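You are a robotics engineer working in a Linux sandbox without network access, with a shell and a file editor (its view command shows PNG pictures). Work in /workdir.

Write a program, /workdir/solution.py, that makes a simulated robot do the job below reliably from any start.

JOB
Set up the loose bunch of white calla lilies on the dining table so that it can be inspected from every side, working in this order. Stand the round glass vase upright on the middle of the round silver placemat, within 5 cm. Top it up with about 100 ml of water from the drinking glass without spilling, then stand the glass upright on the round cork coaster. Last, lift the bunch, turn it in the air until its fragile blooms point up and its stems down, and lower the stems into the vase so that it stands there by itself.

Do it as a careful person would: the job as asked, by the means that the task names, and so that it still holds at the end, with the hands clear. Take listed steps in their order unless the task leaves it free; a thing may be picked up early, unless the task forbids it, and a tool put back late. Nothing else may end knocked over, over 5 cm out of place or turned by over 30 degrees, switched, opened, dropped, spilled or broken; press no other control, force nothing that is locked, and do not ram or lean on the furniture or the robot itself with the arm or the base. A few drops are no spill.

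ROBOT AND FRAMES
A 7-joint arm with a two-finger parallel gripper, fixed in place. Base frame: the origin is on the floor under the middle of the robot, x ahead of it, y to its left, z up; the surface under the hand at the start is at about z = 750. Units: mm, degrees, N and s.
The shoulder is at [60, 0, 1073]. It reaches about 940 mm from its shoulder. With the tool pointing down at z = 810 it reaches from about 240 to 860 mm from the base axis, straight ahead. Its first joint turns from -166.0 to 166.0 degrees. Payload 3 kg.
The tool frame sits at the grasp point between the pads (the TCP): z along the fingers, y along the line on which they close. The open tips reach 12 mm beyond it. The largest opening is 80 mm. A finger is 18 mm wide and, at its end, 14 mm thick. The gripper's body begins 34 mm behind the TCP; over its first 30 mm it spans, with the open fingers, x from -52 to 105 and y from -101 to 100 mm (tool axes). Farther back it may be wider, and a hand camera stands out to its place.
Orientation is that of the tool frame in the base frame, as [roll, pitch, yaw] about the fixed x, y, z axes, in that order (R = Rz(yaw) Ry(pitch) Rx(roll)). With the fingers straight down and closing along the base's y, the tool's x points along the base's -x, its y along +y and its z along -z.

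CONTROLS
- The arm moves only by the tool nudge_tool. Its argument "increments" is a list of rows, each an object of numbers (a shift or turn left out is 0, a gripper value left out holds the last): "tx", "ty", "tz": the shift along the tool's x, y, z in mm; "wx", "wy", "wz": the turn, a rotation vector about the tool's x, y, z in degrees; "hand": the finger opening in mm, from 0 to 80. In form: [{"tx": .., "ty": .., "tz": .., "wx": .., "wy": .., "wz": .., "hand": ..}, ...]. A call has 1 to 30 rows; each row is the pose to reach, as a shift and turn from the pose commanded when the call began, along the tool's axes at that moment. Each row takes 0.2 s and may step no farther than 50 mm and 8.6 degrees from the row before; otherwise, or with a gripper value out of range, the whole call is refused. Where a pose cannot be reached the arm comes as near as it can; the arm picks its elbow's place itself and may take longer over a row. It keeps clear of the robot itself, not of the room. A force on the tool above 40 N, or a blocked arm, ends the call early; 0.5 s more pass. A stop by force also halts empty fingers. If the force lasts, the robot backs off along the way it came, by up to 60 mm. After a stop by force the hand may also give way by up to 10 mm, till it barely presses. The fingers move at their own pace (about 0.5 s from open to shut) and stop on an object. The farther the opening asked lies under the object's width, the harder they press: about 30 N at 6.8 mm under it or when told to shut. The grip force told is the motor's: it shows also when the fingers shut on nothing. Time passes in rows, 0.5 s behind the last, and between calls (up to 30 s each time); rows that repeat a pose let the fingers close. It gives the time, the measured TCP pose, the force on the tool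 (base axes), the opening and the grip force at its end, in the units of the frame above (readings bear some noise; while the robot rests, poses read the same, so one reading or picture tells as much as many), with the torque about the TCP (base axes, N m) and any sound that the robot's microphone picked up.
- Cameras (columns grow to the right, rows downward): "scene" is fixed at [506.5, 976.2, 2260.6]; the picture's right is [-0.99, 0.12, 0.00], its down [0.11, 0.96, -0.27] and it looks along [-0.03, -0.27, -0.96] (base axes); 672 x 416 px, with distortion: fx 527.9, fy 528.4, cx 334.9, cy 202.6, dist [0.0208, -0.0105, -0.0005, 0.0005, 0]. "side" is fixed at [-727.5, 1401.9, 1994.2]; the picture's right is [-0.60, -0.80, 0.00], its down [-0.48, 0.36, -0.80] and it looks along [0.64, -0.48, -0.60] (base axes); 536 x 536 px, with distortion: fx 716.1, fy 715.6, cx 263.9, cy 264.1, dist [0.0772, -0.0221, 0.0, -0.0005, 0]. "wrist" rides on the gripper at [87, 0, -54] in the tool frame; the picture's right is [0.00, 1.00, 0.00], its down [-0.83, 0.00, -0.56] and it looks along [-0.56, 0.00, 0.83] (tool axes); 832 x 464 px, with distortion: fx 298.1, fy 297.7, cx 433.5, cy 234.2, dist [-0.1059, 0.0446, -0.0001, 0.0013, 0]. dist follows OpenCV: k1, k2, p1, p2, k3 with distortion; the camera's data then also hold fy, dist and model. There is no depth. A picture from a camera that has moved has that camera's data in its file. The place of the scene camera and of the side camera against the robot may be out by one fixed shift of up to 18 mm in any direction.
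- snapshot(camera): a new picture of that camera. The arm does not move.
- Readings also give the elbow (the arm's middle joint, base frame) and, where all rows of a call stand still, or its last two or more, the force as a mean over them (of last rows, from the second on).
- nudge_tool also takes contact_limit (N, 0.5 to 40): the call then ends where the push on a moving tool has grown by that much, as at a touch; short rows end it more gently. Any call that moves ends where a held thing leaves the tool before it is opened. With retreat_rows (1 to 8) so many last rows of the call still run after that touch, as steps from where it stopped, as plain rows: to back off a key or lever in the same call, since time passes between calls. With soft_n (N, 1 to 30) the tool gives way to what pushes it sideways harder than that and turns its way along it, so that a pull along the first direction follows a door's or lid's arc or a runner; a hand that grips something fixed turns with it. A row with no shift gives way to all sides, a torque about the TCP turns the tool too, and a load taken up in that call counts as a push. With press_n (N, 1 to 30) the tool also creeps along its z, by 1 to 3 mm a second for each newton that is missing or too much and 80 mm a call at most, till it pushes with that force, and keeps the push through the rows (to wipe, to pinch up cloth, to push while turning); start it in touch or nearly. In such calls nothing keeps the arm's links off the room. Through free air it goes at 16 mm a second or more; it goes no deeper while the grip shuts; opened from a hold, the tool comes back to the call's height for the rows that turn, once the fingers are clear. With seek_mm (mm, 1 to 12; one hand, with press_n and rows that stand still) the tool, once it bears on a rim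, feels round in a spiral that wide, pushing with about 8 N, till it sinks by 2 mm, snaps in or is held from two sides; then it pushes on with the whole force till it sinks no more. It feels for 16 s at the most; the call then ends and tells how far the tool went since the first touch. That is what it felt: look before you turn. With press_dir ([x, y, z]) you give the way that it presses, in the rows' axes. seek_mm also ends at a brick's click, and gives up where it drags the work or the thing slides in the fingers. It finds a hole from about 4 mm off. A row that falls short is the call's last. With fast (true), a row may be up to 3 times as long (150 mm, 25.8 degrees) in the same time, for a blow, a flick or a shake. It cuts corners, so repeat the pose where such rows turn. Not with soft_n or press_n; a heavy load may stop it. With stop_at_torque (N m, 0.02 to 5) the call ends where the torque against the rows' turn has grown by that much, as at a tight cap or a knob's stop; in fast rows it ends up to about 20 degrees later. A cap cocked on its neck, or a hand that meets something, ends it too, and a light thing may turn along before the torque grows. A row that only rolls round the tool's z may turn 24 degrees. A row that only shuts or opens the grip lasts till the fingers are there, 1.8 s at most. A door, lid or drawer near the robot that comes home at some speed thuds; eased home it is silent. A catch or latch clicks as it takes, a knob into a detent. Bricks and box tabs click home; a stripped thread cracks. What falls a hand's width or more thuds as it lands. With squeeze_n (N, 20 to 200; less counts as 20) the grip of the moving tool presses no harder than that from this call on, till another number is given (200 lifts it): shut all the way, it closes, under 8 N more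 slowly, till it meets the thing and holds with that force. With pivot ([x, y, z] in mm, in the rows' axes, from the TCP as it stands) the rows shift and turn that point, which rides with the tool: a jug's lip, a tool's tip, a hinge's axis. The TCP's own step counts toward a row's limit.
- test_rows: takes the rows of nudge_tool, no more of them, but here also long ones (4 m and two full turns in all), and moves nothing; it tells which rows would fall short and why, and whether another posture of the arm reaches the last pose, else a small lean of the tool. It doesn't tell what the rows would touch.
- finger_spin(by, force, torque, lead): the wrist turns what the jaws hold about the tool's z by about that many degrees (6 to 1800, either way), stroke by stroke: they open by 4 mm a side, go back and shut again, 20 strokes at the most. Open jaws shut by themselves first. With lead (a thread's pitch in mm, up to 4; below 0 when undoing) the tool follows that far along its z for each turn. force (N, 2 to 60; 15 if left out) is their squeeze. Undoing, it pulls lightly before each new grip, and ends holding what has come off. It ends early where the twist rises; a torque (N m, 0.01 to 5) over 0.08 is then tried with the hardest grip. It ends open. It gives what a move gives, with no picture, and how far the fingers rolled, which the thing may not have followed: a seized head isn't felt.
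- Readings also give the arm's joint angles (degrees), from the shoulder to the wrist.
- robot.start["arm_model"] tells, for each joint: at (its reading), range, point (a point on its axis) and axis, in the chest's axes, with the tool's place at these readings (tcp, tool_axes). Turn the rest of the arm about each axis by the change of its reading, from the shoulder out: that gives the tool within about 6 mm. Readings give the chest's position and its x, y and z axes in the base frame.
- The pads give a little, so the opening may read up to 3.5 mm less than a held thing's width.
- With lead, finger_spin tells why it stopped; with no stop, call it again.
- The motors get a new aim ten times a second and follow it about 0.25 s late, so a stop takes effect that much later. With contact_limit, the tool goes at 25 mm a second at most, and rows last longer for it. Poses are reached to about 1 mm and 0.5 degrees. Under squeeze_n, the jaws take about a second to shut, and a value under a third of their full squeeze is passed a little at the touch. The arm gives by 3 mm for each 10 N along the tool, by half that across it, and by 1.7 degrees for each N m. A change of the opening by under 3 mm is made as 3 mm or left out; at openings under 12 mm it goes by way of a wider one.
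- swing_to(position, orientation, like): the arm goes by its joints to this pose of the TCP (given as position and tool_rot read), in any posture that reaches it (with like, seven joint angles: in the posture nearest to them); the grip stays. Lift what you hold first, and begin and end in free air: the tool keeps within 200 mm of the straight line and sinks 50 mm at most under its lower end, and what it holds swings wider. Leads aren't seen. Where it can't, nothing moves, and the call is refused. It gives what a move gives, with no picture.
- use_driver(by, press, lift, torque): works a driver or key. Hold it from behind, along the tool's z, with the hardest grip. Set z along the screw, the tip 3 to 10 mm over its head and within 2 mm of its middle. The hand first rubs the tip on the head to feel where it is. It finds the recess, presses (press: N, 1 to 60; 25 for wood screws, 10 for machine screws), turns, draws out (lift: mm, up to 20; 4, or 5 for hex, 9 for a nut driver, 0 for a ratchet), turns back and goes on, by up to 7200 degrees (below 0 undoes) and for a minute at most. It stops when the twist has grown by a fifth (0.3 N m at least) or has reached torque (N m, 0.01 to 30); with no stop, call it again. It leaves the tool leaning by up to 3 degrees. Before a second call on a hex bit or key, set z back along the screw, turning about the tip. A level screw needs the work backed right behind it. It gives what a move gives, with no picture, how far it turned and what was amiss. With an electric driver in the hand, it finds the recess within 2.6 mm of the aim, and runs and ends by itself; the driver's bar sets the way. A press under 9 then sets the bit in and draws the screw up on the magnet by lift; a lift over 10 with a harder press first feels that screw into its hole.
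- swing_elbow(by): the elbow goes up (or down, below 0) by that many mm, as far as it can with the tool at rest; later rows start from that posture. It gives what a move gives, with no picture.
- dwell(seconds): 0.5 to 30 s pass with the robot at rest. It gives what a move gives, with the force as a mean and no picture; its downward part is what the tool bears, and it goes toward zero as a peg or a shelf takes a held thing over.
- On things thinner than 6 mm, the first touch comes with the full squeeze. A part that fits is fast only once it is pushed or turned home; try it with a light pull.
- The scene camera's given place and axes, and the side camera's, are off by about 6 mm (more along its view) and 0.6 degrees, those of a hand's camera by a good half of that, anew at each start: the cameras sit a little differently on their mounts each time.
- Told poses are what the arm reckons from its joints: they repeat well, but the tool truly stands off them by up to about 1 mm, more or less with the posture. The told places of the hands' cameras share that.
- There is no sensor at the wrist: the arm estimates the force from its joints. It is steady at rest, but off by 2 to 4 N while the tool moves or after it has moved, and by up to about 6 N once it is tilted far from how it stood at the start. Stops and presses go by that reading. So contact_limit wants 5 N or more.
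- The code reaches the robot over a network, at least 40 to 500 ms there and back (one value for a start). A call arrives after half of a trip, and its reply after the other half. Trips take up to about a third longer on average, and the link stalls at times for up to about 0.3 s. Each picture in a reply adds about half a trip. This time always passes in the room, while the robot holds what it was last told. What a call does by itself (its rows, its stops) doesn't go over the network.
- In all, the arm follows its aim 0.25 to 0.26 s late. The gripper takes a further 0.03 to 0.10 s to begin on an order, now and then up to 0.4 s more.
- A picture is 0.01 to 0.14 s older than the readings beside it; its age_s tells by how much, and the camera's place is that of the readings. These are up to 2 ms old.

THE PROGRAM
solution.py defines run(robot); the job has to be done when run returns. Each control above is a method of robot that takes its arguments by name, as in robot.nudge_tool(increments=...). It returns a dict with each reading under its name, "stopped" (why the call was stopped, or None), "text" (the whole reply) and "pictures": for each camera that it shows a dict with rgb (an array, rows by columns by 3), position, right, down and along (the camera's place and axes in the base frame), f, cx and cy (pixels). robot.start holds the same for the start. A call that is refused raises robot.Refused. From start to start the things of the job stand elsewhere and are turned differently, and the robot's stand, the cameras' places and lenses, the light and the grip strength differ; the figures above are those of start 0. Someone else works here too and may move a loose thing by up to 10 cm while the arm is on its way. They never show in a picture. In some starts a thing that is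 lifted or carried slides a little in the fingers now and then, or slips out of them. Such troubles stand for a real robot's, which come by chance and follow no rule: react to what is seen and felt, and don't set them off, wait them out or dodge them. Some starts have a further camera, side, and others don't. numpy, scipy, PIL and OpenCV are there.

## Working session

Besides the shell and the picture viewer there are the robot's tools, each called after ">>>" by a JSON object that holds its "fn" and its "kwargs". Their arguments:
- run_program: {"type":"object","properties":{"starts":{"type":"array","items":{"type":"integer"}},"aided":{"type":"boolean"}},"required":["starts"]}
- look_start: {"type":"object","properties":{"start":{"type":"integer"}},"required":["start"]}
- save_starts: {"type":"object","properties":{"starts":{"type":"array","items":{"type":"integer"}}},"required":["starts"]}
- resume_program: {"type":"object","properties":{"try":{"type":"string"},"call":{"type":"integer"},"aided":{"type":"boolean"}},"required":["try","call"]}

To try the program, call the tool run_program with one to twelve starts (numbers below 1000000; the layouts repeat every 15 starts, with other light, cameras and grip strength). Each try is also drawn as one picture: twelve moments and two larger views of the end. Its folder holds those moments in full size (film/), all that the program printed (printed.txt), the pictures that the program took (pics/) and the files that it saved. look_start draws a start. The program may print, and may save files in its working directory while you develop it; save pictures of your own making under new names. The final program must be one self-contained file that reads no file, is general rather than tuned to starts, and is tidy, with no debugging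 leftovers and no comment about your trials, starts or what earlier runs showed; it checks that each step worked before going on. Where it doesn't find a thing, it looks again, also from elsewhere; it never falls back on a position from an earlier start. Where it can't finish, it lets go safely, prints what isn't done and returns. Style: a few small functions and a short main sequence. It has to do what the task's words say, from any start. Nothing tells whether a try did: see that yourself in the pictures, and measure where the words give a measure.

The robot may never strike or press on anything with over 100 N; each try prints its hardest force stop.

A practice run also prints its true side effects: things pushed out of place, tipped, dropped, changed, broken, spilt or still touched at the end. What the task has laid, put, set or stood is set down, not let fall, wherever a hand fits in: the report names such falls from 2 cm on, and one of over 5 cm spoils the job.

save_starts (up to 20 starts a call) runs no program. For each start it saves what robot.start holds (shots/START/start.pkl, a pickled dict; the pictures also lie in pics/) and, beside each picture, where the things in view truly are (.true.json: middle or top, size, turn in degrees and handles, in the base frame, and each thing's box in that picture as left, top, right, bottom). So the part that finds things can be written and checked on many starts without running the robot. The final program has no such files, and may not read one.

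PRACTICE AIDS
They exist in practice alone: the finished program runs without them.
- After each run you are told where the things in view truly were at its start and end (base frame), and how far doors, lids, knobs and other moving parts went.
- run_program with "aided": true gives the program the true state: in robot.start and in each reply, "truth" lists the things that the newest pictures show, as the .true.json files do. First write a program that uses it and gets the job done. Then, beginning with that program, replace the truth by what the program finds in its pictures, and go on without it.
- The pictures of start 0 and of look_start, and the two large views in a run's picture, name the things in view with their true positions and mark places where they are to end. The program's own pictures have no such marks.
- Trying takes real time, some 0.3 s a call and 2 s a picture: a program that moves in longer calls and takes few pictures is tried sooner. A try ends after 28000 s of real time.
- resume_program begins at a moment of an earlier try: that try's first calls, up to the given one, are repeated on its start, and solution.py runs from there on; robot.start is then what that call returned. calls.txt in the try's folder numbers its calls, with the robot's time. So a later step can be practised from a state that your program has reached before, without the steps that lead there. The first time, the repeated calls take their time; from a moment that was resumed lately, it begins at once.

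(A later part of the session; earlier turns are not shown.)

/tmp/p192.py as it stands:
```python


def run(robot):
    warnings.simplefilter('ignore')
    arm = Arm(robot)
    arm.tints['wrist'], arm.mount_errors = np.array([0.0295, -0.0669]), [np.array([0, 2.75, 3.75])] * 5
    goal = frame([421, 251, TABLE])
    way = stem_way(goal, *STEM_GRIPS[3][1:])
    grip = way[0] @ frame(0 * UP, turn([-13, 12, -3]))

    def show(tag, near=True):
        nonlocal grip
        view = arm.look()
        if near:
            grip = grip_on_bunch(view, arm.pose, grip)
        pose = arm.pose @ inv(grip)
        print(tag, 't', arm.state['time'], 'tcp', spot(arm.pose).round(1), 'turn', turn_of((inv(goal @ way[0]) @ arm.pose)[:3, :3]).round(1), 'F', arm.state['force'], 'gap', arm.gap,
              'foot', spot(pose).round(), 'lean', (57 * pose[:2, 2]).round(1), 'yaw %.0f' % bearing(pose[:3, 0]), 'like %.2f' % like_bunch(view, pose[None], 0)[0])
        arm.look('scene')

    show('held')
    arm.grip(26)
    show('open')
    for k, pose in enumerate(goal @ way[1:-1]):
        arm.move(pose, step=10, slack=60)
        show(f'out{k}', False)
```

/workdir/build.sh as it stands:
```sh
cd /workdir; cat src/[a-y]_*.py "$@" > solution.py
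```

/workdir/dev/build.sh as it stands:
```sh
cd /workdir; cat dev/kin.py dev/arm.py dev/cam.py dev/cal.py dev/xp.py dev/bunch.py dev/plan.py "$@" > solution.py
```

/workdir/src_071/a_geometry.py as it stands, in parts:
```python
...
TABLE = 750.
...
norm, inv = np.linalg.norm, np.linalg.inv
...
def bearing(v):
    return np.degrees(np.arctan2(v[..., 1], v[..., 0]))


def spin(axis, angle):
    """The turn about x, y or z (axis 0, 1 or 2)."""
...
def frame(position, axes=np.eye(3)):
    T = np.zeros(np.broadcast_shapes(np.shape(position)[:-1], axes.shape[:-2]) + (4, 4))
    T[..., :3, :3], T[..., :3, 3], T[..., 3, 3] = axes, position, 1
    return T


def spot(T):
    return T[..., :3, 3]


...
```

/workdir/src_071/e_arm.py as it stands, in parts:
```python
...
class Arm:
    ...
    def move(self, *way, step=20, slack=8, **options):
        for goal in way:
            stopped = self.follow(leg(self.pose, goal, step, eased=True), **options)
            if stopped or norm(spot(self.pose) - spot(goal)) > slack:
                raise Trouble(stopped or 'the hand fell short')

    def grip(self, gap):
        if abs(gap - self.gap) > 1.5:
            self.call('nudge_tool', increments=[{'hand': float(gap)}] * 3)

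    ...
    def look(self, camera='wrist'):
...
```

>>> {"fn": "resume_program", "kwargs": {"try": "071_start192", "call": 261}}

```text
start 192: the program ran to its end; ended at 432 s after 17 calls; force stops 0; side effects: none; picture: runs/072_start192/film.png
truly, at the start (base frame, mm): glass vase middle [750.0, 160.0, 805.0], turned 0.0 degrees; round placemat middle [766.0, 466.0, 751.0], turned 0.0 degrees; drinking glass middle [944.0, -27.0, 805.0], turned 171.0 degrees; cork coaster middle [828.0, -59.0, 753.0], turned -165.0 degrees; calla lily bunch middle [408.0, 249.0, 903.0], turned 0.0 degrees; microphone head middle [320.0, -350.0, 892.0], turned to 0.0 degrees (shut 0.0, open 60.0); clicker next button middle [330.0, -200.0, 768.0], slid to -0.0 (shut 0.0, open 2.0); clicker back button middle [306.0, -200.0, 768.0], slid to -0.0 (shut 0.0, open 2.0); USB stick middle [400.0, -200.0, 754.0], turned 0.0 degrees; slide clicker middle [300.0, -200.0, 759.0], turned 0.0 degrees; notebook middle [570.0, -190.0, 756.0], turned -80.0 degrees
truly, at the end (base frame, mm): glass vase middle [756.0, 434.0, 806.0], turned 20.0 degrees; round placemat middle [766.0, 466.0, 751.0], turned 0.0 degrees; drinking glass middle [831.0, -61.0, 811.0], turned -155.0 degrees; cork coaster middle [828.0, -59.0, 753.0], turned -165.0 degrees; calla lily bunch middle [604.0, -138.0, 872.0], turned 51.0 degrees; glass vase top [756.0, 434.0, 759.0], turned 20.0 degrees; laptop lid middle [495.0, 671.0, 872.0], turned to 101.5 degrees (shut 0.0, open 105.0); f8 key middle [497.0, 734.0, 765.0], slid to -0.0 (shut 0.0, open 2.0); home key middle [514.0, 725.0, 765.0], slid to -0.0 (shut 0.0, open 2.0); f9 key middle [480.0, 744.0, 765.0], slid to -0.0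 (shut 0.0, open 2.0); save key middle [532.0, 715.0, 765.0], slid to -0.0 (shut 0.0, open 2.0); f10 key middle [462.0, 754.0, 765.0], slid to -0.0 (shut 0.0, open 2.0); live key middle [549.0, 705.0, 765.0], slid to -0.0 (shut 0.0, open 2.0); quieter key middle [445.0, 763.0, 765.0], slid to -0.0 (shut 0.0, open 2.0); record key middle [566.0, 695.0, 765.0], slid to -0.0 (shut 0.0, open 2.0); louder key middle [428.0, 773.0, 765.0], slid to -0.0 (shut 0.0, open 2.0)
truly, parts that move: microphone head turns from 0 (shut) to 60 (open) degrees: 0 at the start, 0 to 0 on the way, 0 at the end; clicker next button slides from 0 (shut) to 2 (open) mm: -0 at the start, -0 to -0 on the way, -0 at the end; clicker back button slides from 0 (shut) to 2 (open) mm: -0 at the start, -0 to -0 on the way, -0 at the end; dial turns from 0 (shut) to 355 (open) degrees: 0 at the start, 0 to 0 on the way, 0 at the end; escape key slides from 0 (shut) to 2 (open) mm: -0 at the start, -0 to -0 on the way, -0 at the end; grave key slides from 0 (shut) to 2 (open) mm: -0 at the start, -0 to -0 on the way, -0 at the end; dim key slides from 0 (shut) to 2 (open) mm: -0 at the start, -0 to -0 on the way, -0 at the end; 1 key slides from 0 (shut) to 2 (open) mm: -0 at the start, -0 to -0 on the way, -0 at the end
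held t 414.3 tcp [405.8 301.9 870.4] turn [0.3 0.7 0.8] F [2.3, -0.8, 8.0] gap 9.2 foot [426. 259. 754.] lean [ 2.3 -1. ] yaw 14 like 0.72
open t 419.6 tcp [406.  301.7 870.5] turn [0.1 0.7 1.4] F [4.8, -5.0, -5.6] gap 26.2 foot [421. 261. 754.] lean [ 6.9 -4.2] yaw 14 like 0.72
out0 t 423.8 tcp [405.6 326.2 866.8] turn [ 5.1 -5.4 -1.9] F [4.6, -4.3, -6.1] gap 26.2 foot [416. 297. 746.] lean [11.2 -8.3] yaw 20 like -0.30
out1 t 426.3 tcp [397.1 354.3 878.7] turn [ 19.9 -10.    2.6] F [5.3, -3.4, -4.5] gap 26.2 foot [418. 329. 759.] lean [12.  -4.5] yaw 36 like -0.70
out2 t 428.8 tcp [367.9 388.5 878.7] turn [ 32.8 -20.2   5. ] F [4.5, -1.2, -4.4] gap 26.2 foot [392. 381. 757.] lean [14.1 -6.4] yaw 52 like -0.58
out3 t 431.5 tcp [351.1 458.2 902.1] turn [ 38.3 -26.6   5.1] F [4.7, -2.5, -3.6] gap 26.2 foot [372. 462. 779.] lean [16.5 -8.3] yaw 60 like -0.60
```

```bash
cd /workdir && cp final_071.py solution.py; python3 - <<'E'
import cv2,glob,numpy as np,os
F=sorted(glob.glob('/workdir/runs/072_start192/pics/*.png'))
ims=[]
for f in F[:6]:
    im=cv2.imread(f)
    if 'scene' in f: im=im[60:400,150:672]
    im=cv2.resize(im,(640,360),interpolation=cv2.INTER_AREA); cv2.putText(im,os.path.basename(f),(5,20),0,.7,(0,0,255),2); ims.append(im)
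cv2.imwrite('/workdir/pics/t2.png',np.vstack([np.hstack(ims[i:i+2]) for i in range(0,len(ims),2)]))
E
```

```text
(no output)
```

View /workdir/pics/t2.png

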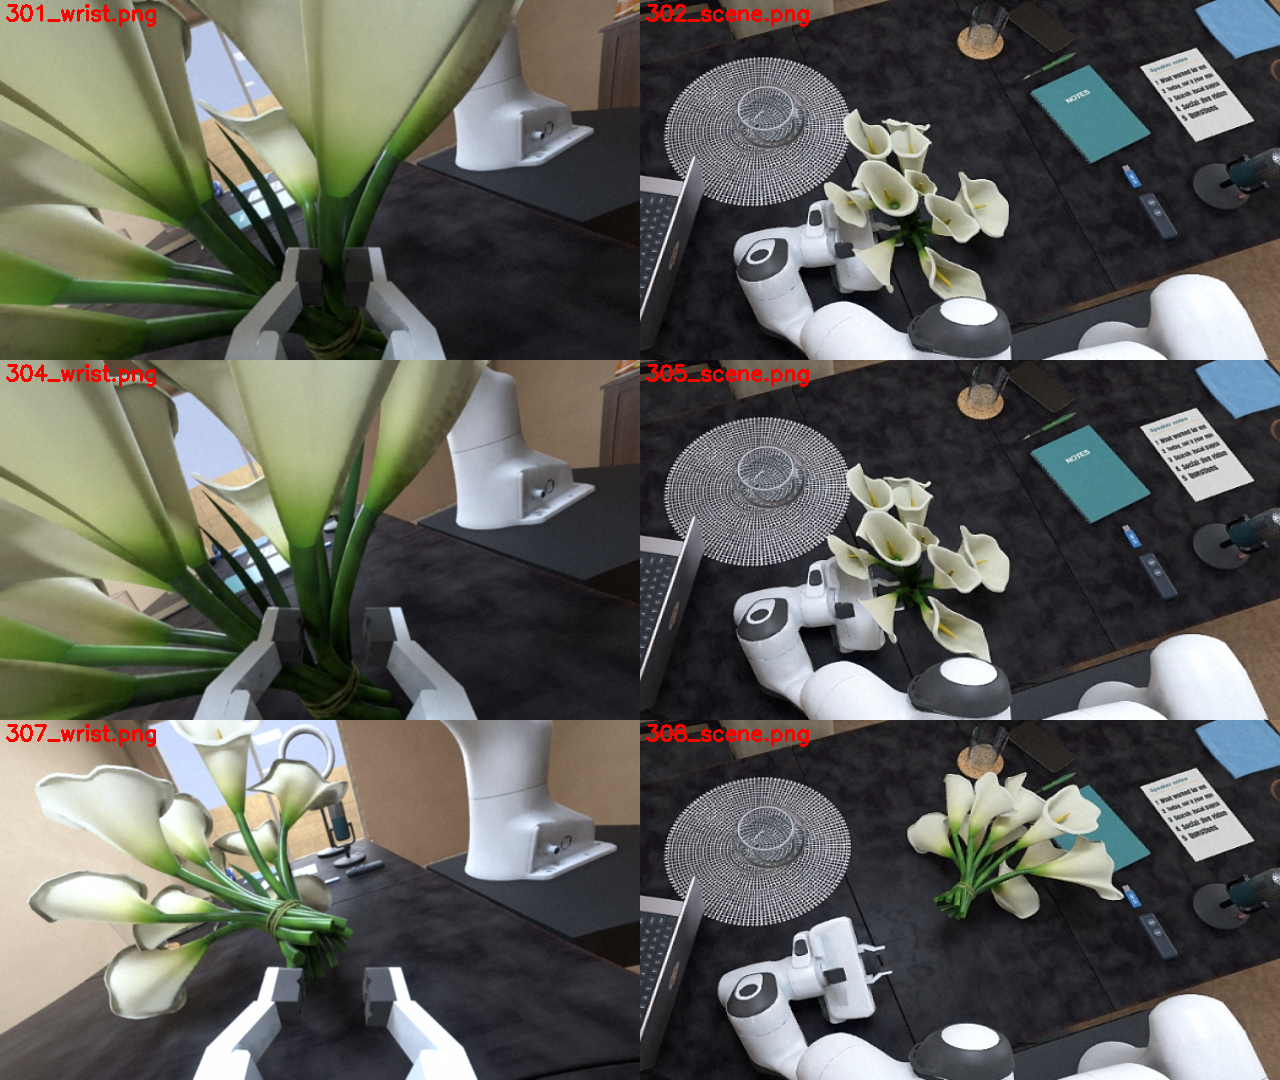

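```bash
cd /workdir && python3 - <<'E'
s=open('/tmp/p192.py').read()
head=s[:s.index("    show('held')")].replace("        arm.look('scene')\n","")
open('/tmp/p192head.py','w').write(head)
open('/tmp/p192b.py','w').write(head+'''    show('held')
    arm.grip(16)
    show('open16')
    show('open16')
    pose = arm.pose @ inv(grip)
    stands = frame([*spot(pose)[:2], TABLE], spin(2, bearing(pose[:3, 0])))
    arm.move(arm.pose @ frame([0, 0, -22]), step=4)
    show('back', False)
    for k, pose in enumerate(stands @ way[2:-1]):
        arm.move(pose, step=10, slack=60)
    show('out', False)
''')
E
sh build.sh /tmp/p192b.py
```

```text
(no output)
```

>>> {"fn": "resume_program", "kwargs": {"try": "071_start192", "call": 261}}

```text
start 192: the program ran to its end; ended at 431 s after 10 calls; force stops 0; side effects: none; picture: runs/073_start192/film.png
truly, at the start (base frame, mm): glass vase middle [750.0, 160.0, 805.0], turned 0.0 degrees; round placemat middle [766.0, 466.0, 751.0], turned 0.0 degrees; drinking glass middle [944.0, -27.0, 805.0], turned 171.0 degrees; cork coaster middle [828.0, -59.0, 753.0], turned -165.0 degrees; calla lily bunch middle [408.0, 249.0, 903.0], turned 0.0 degrees; microphone head middle [320.0, -350.0, 892.0], turned to 0.0 degrees (shut 0.0, open 60.0); clicker next button middle [330.0, -200.0, 768.0], slid to -0.0 (shut 0.0, open 2.0); clicker back button middle [306.0, -200.0, 768.0], slid to -0.0 (shut 0.0, open 2.0); USB stick middle [400.0, -200.0, 754.0], turned 0.0 degrees; slide clicker middle [300.0, -200.0, 759.0], turned 0.0 degrees; notebook middle [570.0, -190.0, 756.0], turned -80.0 degrees
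truly, at the end (base frame, mm): glass vase middle [756.0, 434.0, 806.0], turned 20.0 degrees; round placemat middle [766.0, 466.0, 751.0], turned 0.0 degrees; drinking glass middle [830.0, -61.0, 811.0], turned -155.0 degrees; cork coaster middle [828.0, -59.0, 753.0], turned -165.0 degrees; calla lily bunch middle [582.0, -107.0, 872.0], turned 38.0 degrees; glass vase top [756.0, 434.0, 759.0], turned 20.0 degrees; laptop lid middle [495.0, 671.0, 872.0], turned to 101.5 degrees (shut 0.0, open 105.0); f9 key middle [480.0, 744.0, 765.0], slid to -0.0 (shut 0.0, open 2.0); f10 key middle [462.0, 754.0, 765.0], slid to -0.0 (shut 0.0, open 2.0); f8 key middle [497.0, 734.0, 765.0], slid to -0.0 (shut 0.0, open 2.0); quieter key middle [445.0, 763.0, 765.0], slid to -0.0 (shut 0.0, open 2.0); home key middle [514.0, 725.0, 765.0], slid to -0.0 (shut 0.0, open 2.0); louder key middle [428.0, 773.0, 765.0], slid to -0.0 (shut 0.0, open 2.0); save key middle [532.0, 715.0, 765.0], slid to -0.0 (shut 0.0, open 2.0); power key middle [410.0, 783.0, 765.0], slid to -0.0 (shut 0.0, open 2.0); live key middle [549.0, 705.0, 765.0], slid to -0.0 (shut 0.0, open 2.0)
truly, parts that move: microphone head turns from 0 (shut) to 60 (open) degrees: 0 at the start, 0 to 0 on the way, 0 at the end; clicker next button slides from 0 (shut) to 2 (open) mm: -0 at the start, -0 to -0 on the way, -0 at the end; clicker back button slides from 0 (shut) to 2 (open) mm: -0 at the start, -0 to -0 on the way, -0 at the end; laptop lid turns from 0 (shut) to 105 (open) degrees: 101.5 at the start, 101.5 to 101.5 on the way, 101.5 at the end; dim key slides from 0 (shut) to 2 (open) mm: -0 at the start, -0 to -0 on the way, -0 at the end; bright key slides from 0 (shut) to 2 (open) mm: -0 at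 the start, -0 to -0 on the way, -0 at the end; escape key slides from 0 (shut) to 2 (open) mm: -0 at the start, -0 to -0 on the way, -0 at the end; mute key slides from 0 (shut) to 2 (open) mm: -0 at the start, -0 to -0 on the way, -0 at the end
held t 414.3 tcp [405.8 301.9 870.4] turn [0.3 0.7 0.8] F [2.3, -0.8, 8.0] gap 9.2 foot [426. 260. 754.] lean [ 2.3 -1. ] yaw 14 like 0.70
open16 t 419.7 tcp [406.  301.8 870.5] turn [0.2 0.7 1.4] F [5.3, -5.1, -5.9] gap 16.0 foot [425. 262. 754.] lean [ 2.5 -1.9] yaw 14 like 0.68
open16 t 419.7 tcp [406.  301.8 870.5] turn [0.2 0.7 1.4] F [5.3, -5.1, -5.9] gap 16.0 foot [425. 262. 754.] lean [ 2.5 -1.9] yaw 14 like 0.70
back t 422.4 tcp [411.1 321.4 859.1] turn [ 0.3  0.  -0.1] F [3.6, -5.3, -4.6] gap 16.0 foot [428. 283. 741.] lean [ 3.8 -2.9] yaw 14 like -0.60
out t 430.6 tcp [306.5 445.  901.4] turn [ 52.  -30.8   6.8] F [4.2, -0.9, -4.3] gap 16.0 foot [327. 458. 779.] lean [14.1 -6.6] yaw 74 like -0.63
```

```bash
cd /workdir && sh build.sh && cmp solution.py runs/071_start124/solution.py && cmp solution.py final_071.py && echo identical && wc -l solution.py && grep -nE "open\(|truth|pickle|import " solution.py; tail -18 solution.py; python3 - <<'E'
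import cv2,glob,numpy as np
ims=[]
for s in (777012,177,207,113,114,115,116,118,119,120,124,192):
    im=cv2.imread(sorted(glob.glob(f'/workdir/runs/071_start{s}/film/*.png'))[-1]); im=cv2.resize(im,(448,277),interpolation=cv2.INTER_AREA); cv2.putText(im,str(s),(5,270),0,.7,(0,255,255),2); ims.append(im)
cv2.imwrite('/workdir/pics/ends071.png',np.vstack([np.hstack(ims[i:i+3]) for i in range(0,12,3)]))
E
```

```text
identical
1420 solution.py
6:import warnings
7:from contextlib import contextmanager, suppress
8:from functools import lru_cache
10:import cv2
11:import numpy as np
12:from scipy import ndimage
13:from scipy.spatial.transform import Rotation


def run(robot):
    warnings.simplefilter('ignore')
    arm, water = Arm(robot), Water()
    room = Room(spot(arm.pose) - SHOULDER)
    arm.look()
    for _ in range(12):
        try:
            take_stock(arm, room)
            steps = list(still_to_do(room, water).values())
            if not steps:
                print(f'Done; {water.poured:.0f} ml went into the vase.')
                return
            steps[0](arm, room, water)
        except Trouble as trouble:
            print(f'Trying again: {trouble}.')
    print('Not done:', ', '.join(still_to_do(room, water)) or 'the last check')
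```

View /workdir/pics/ends071.png

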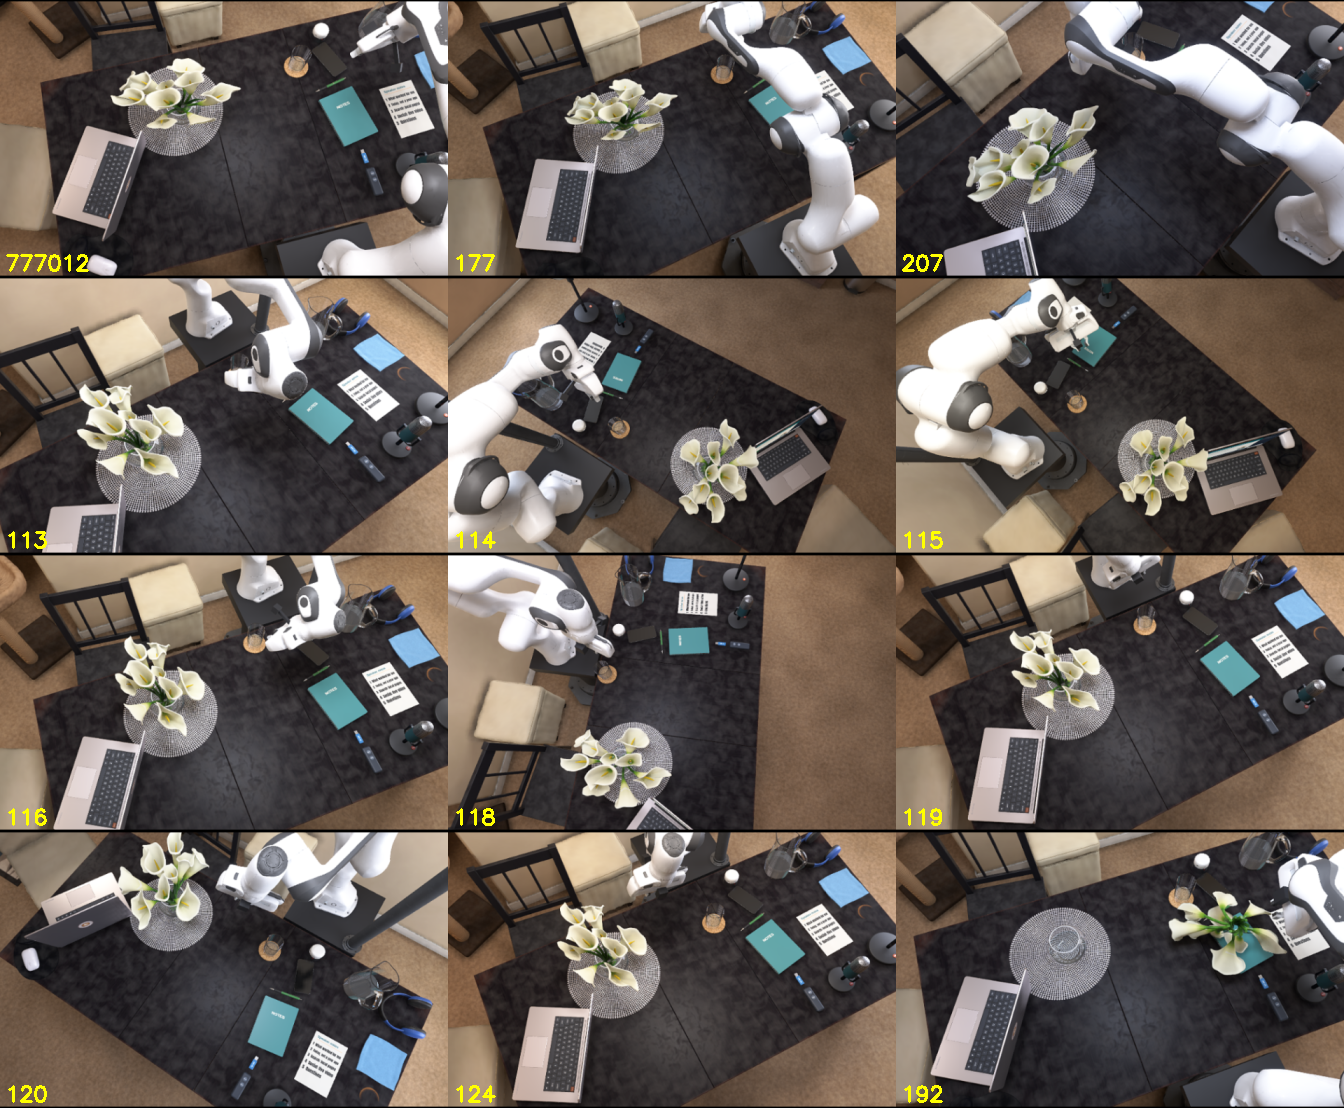

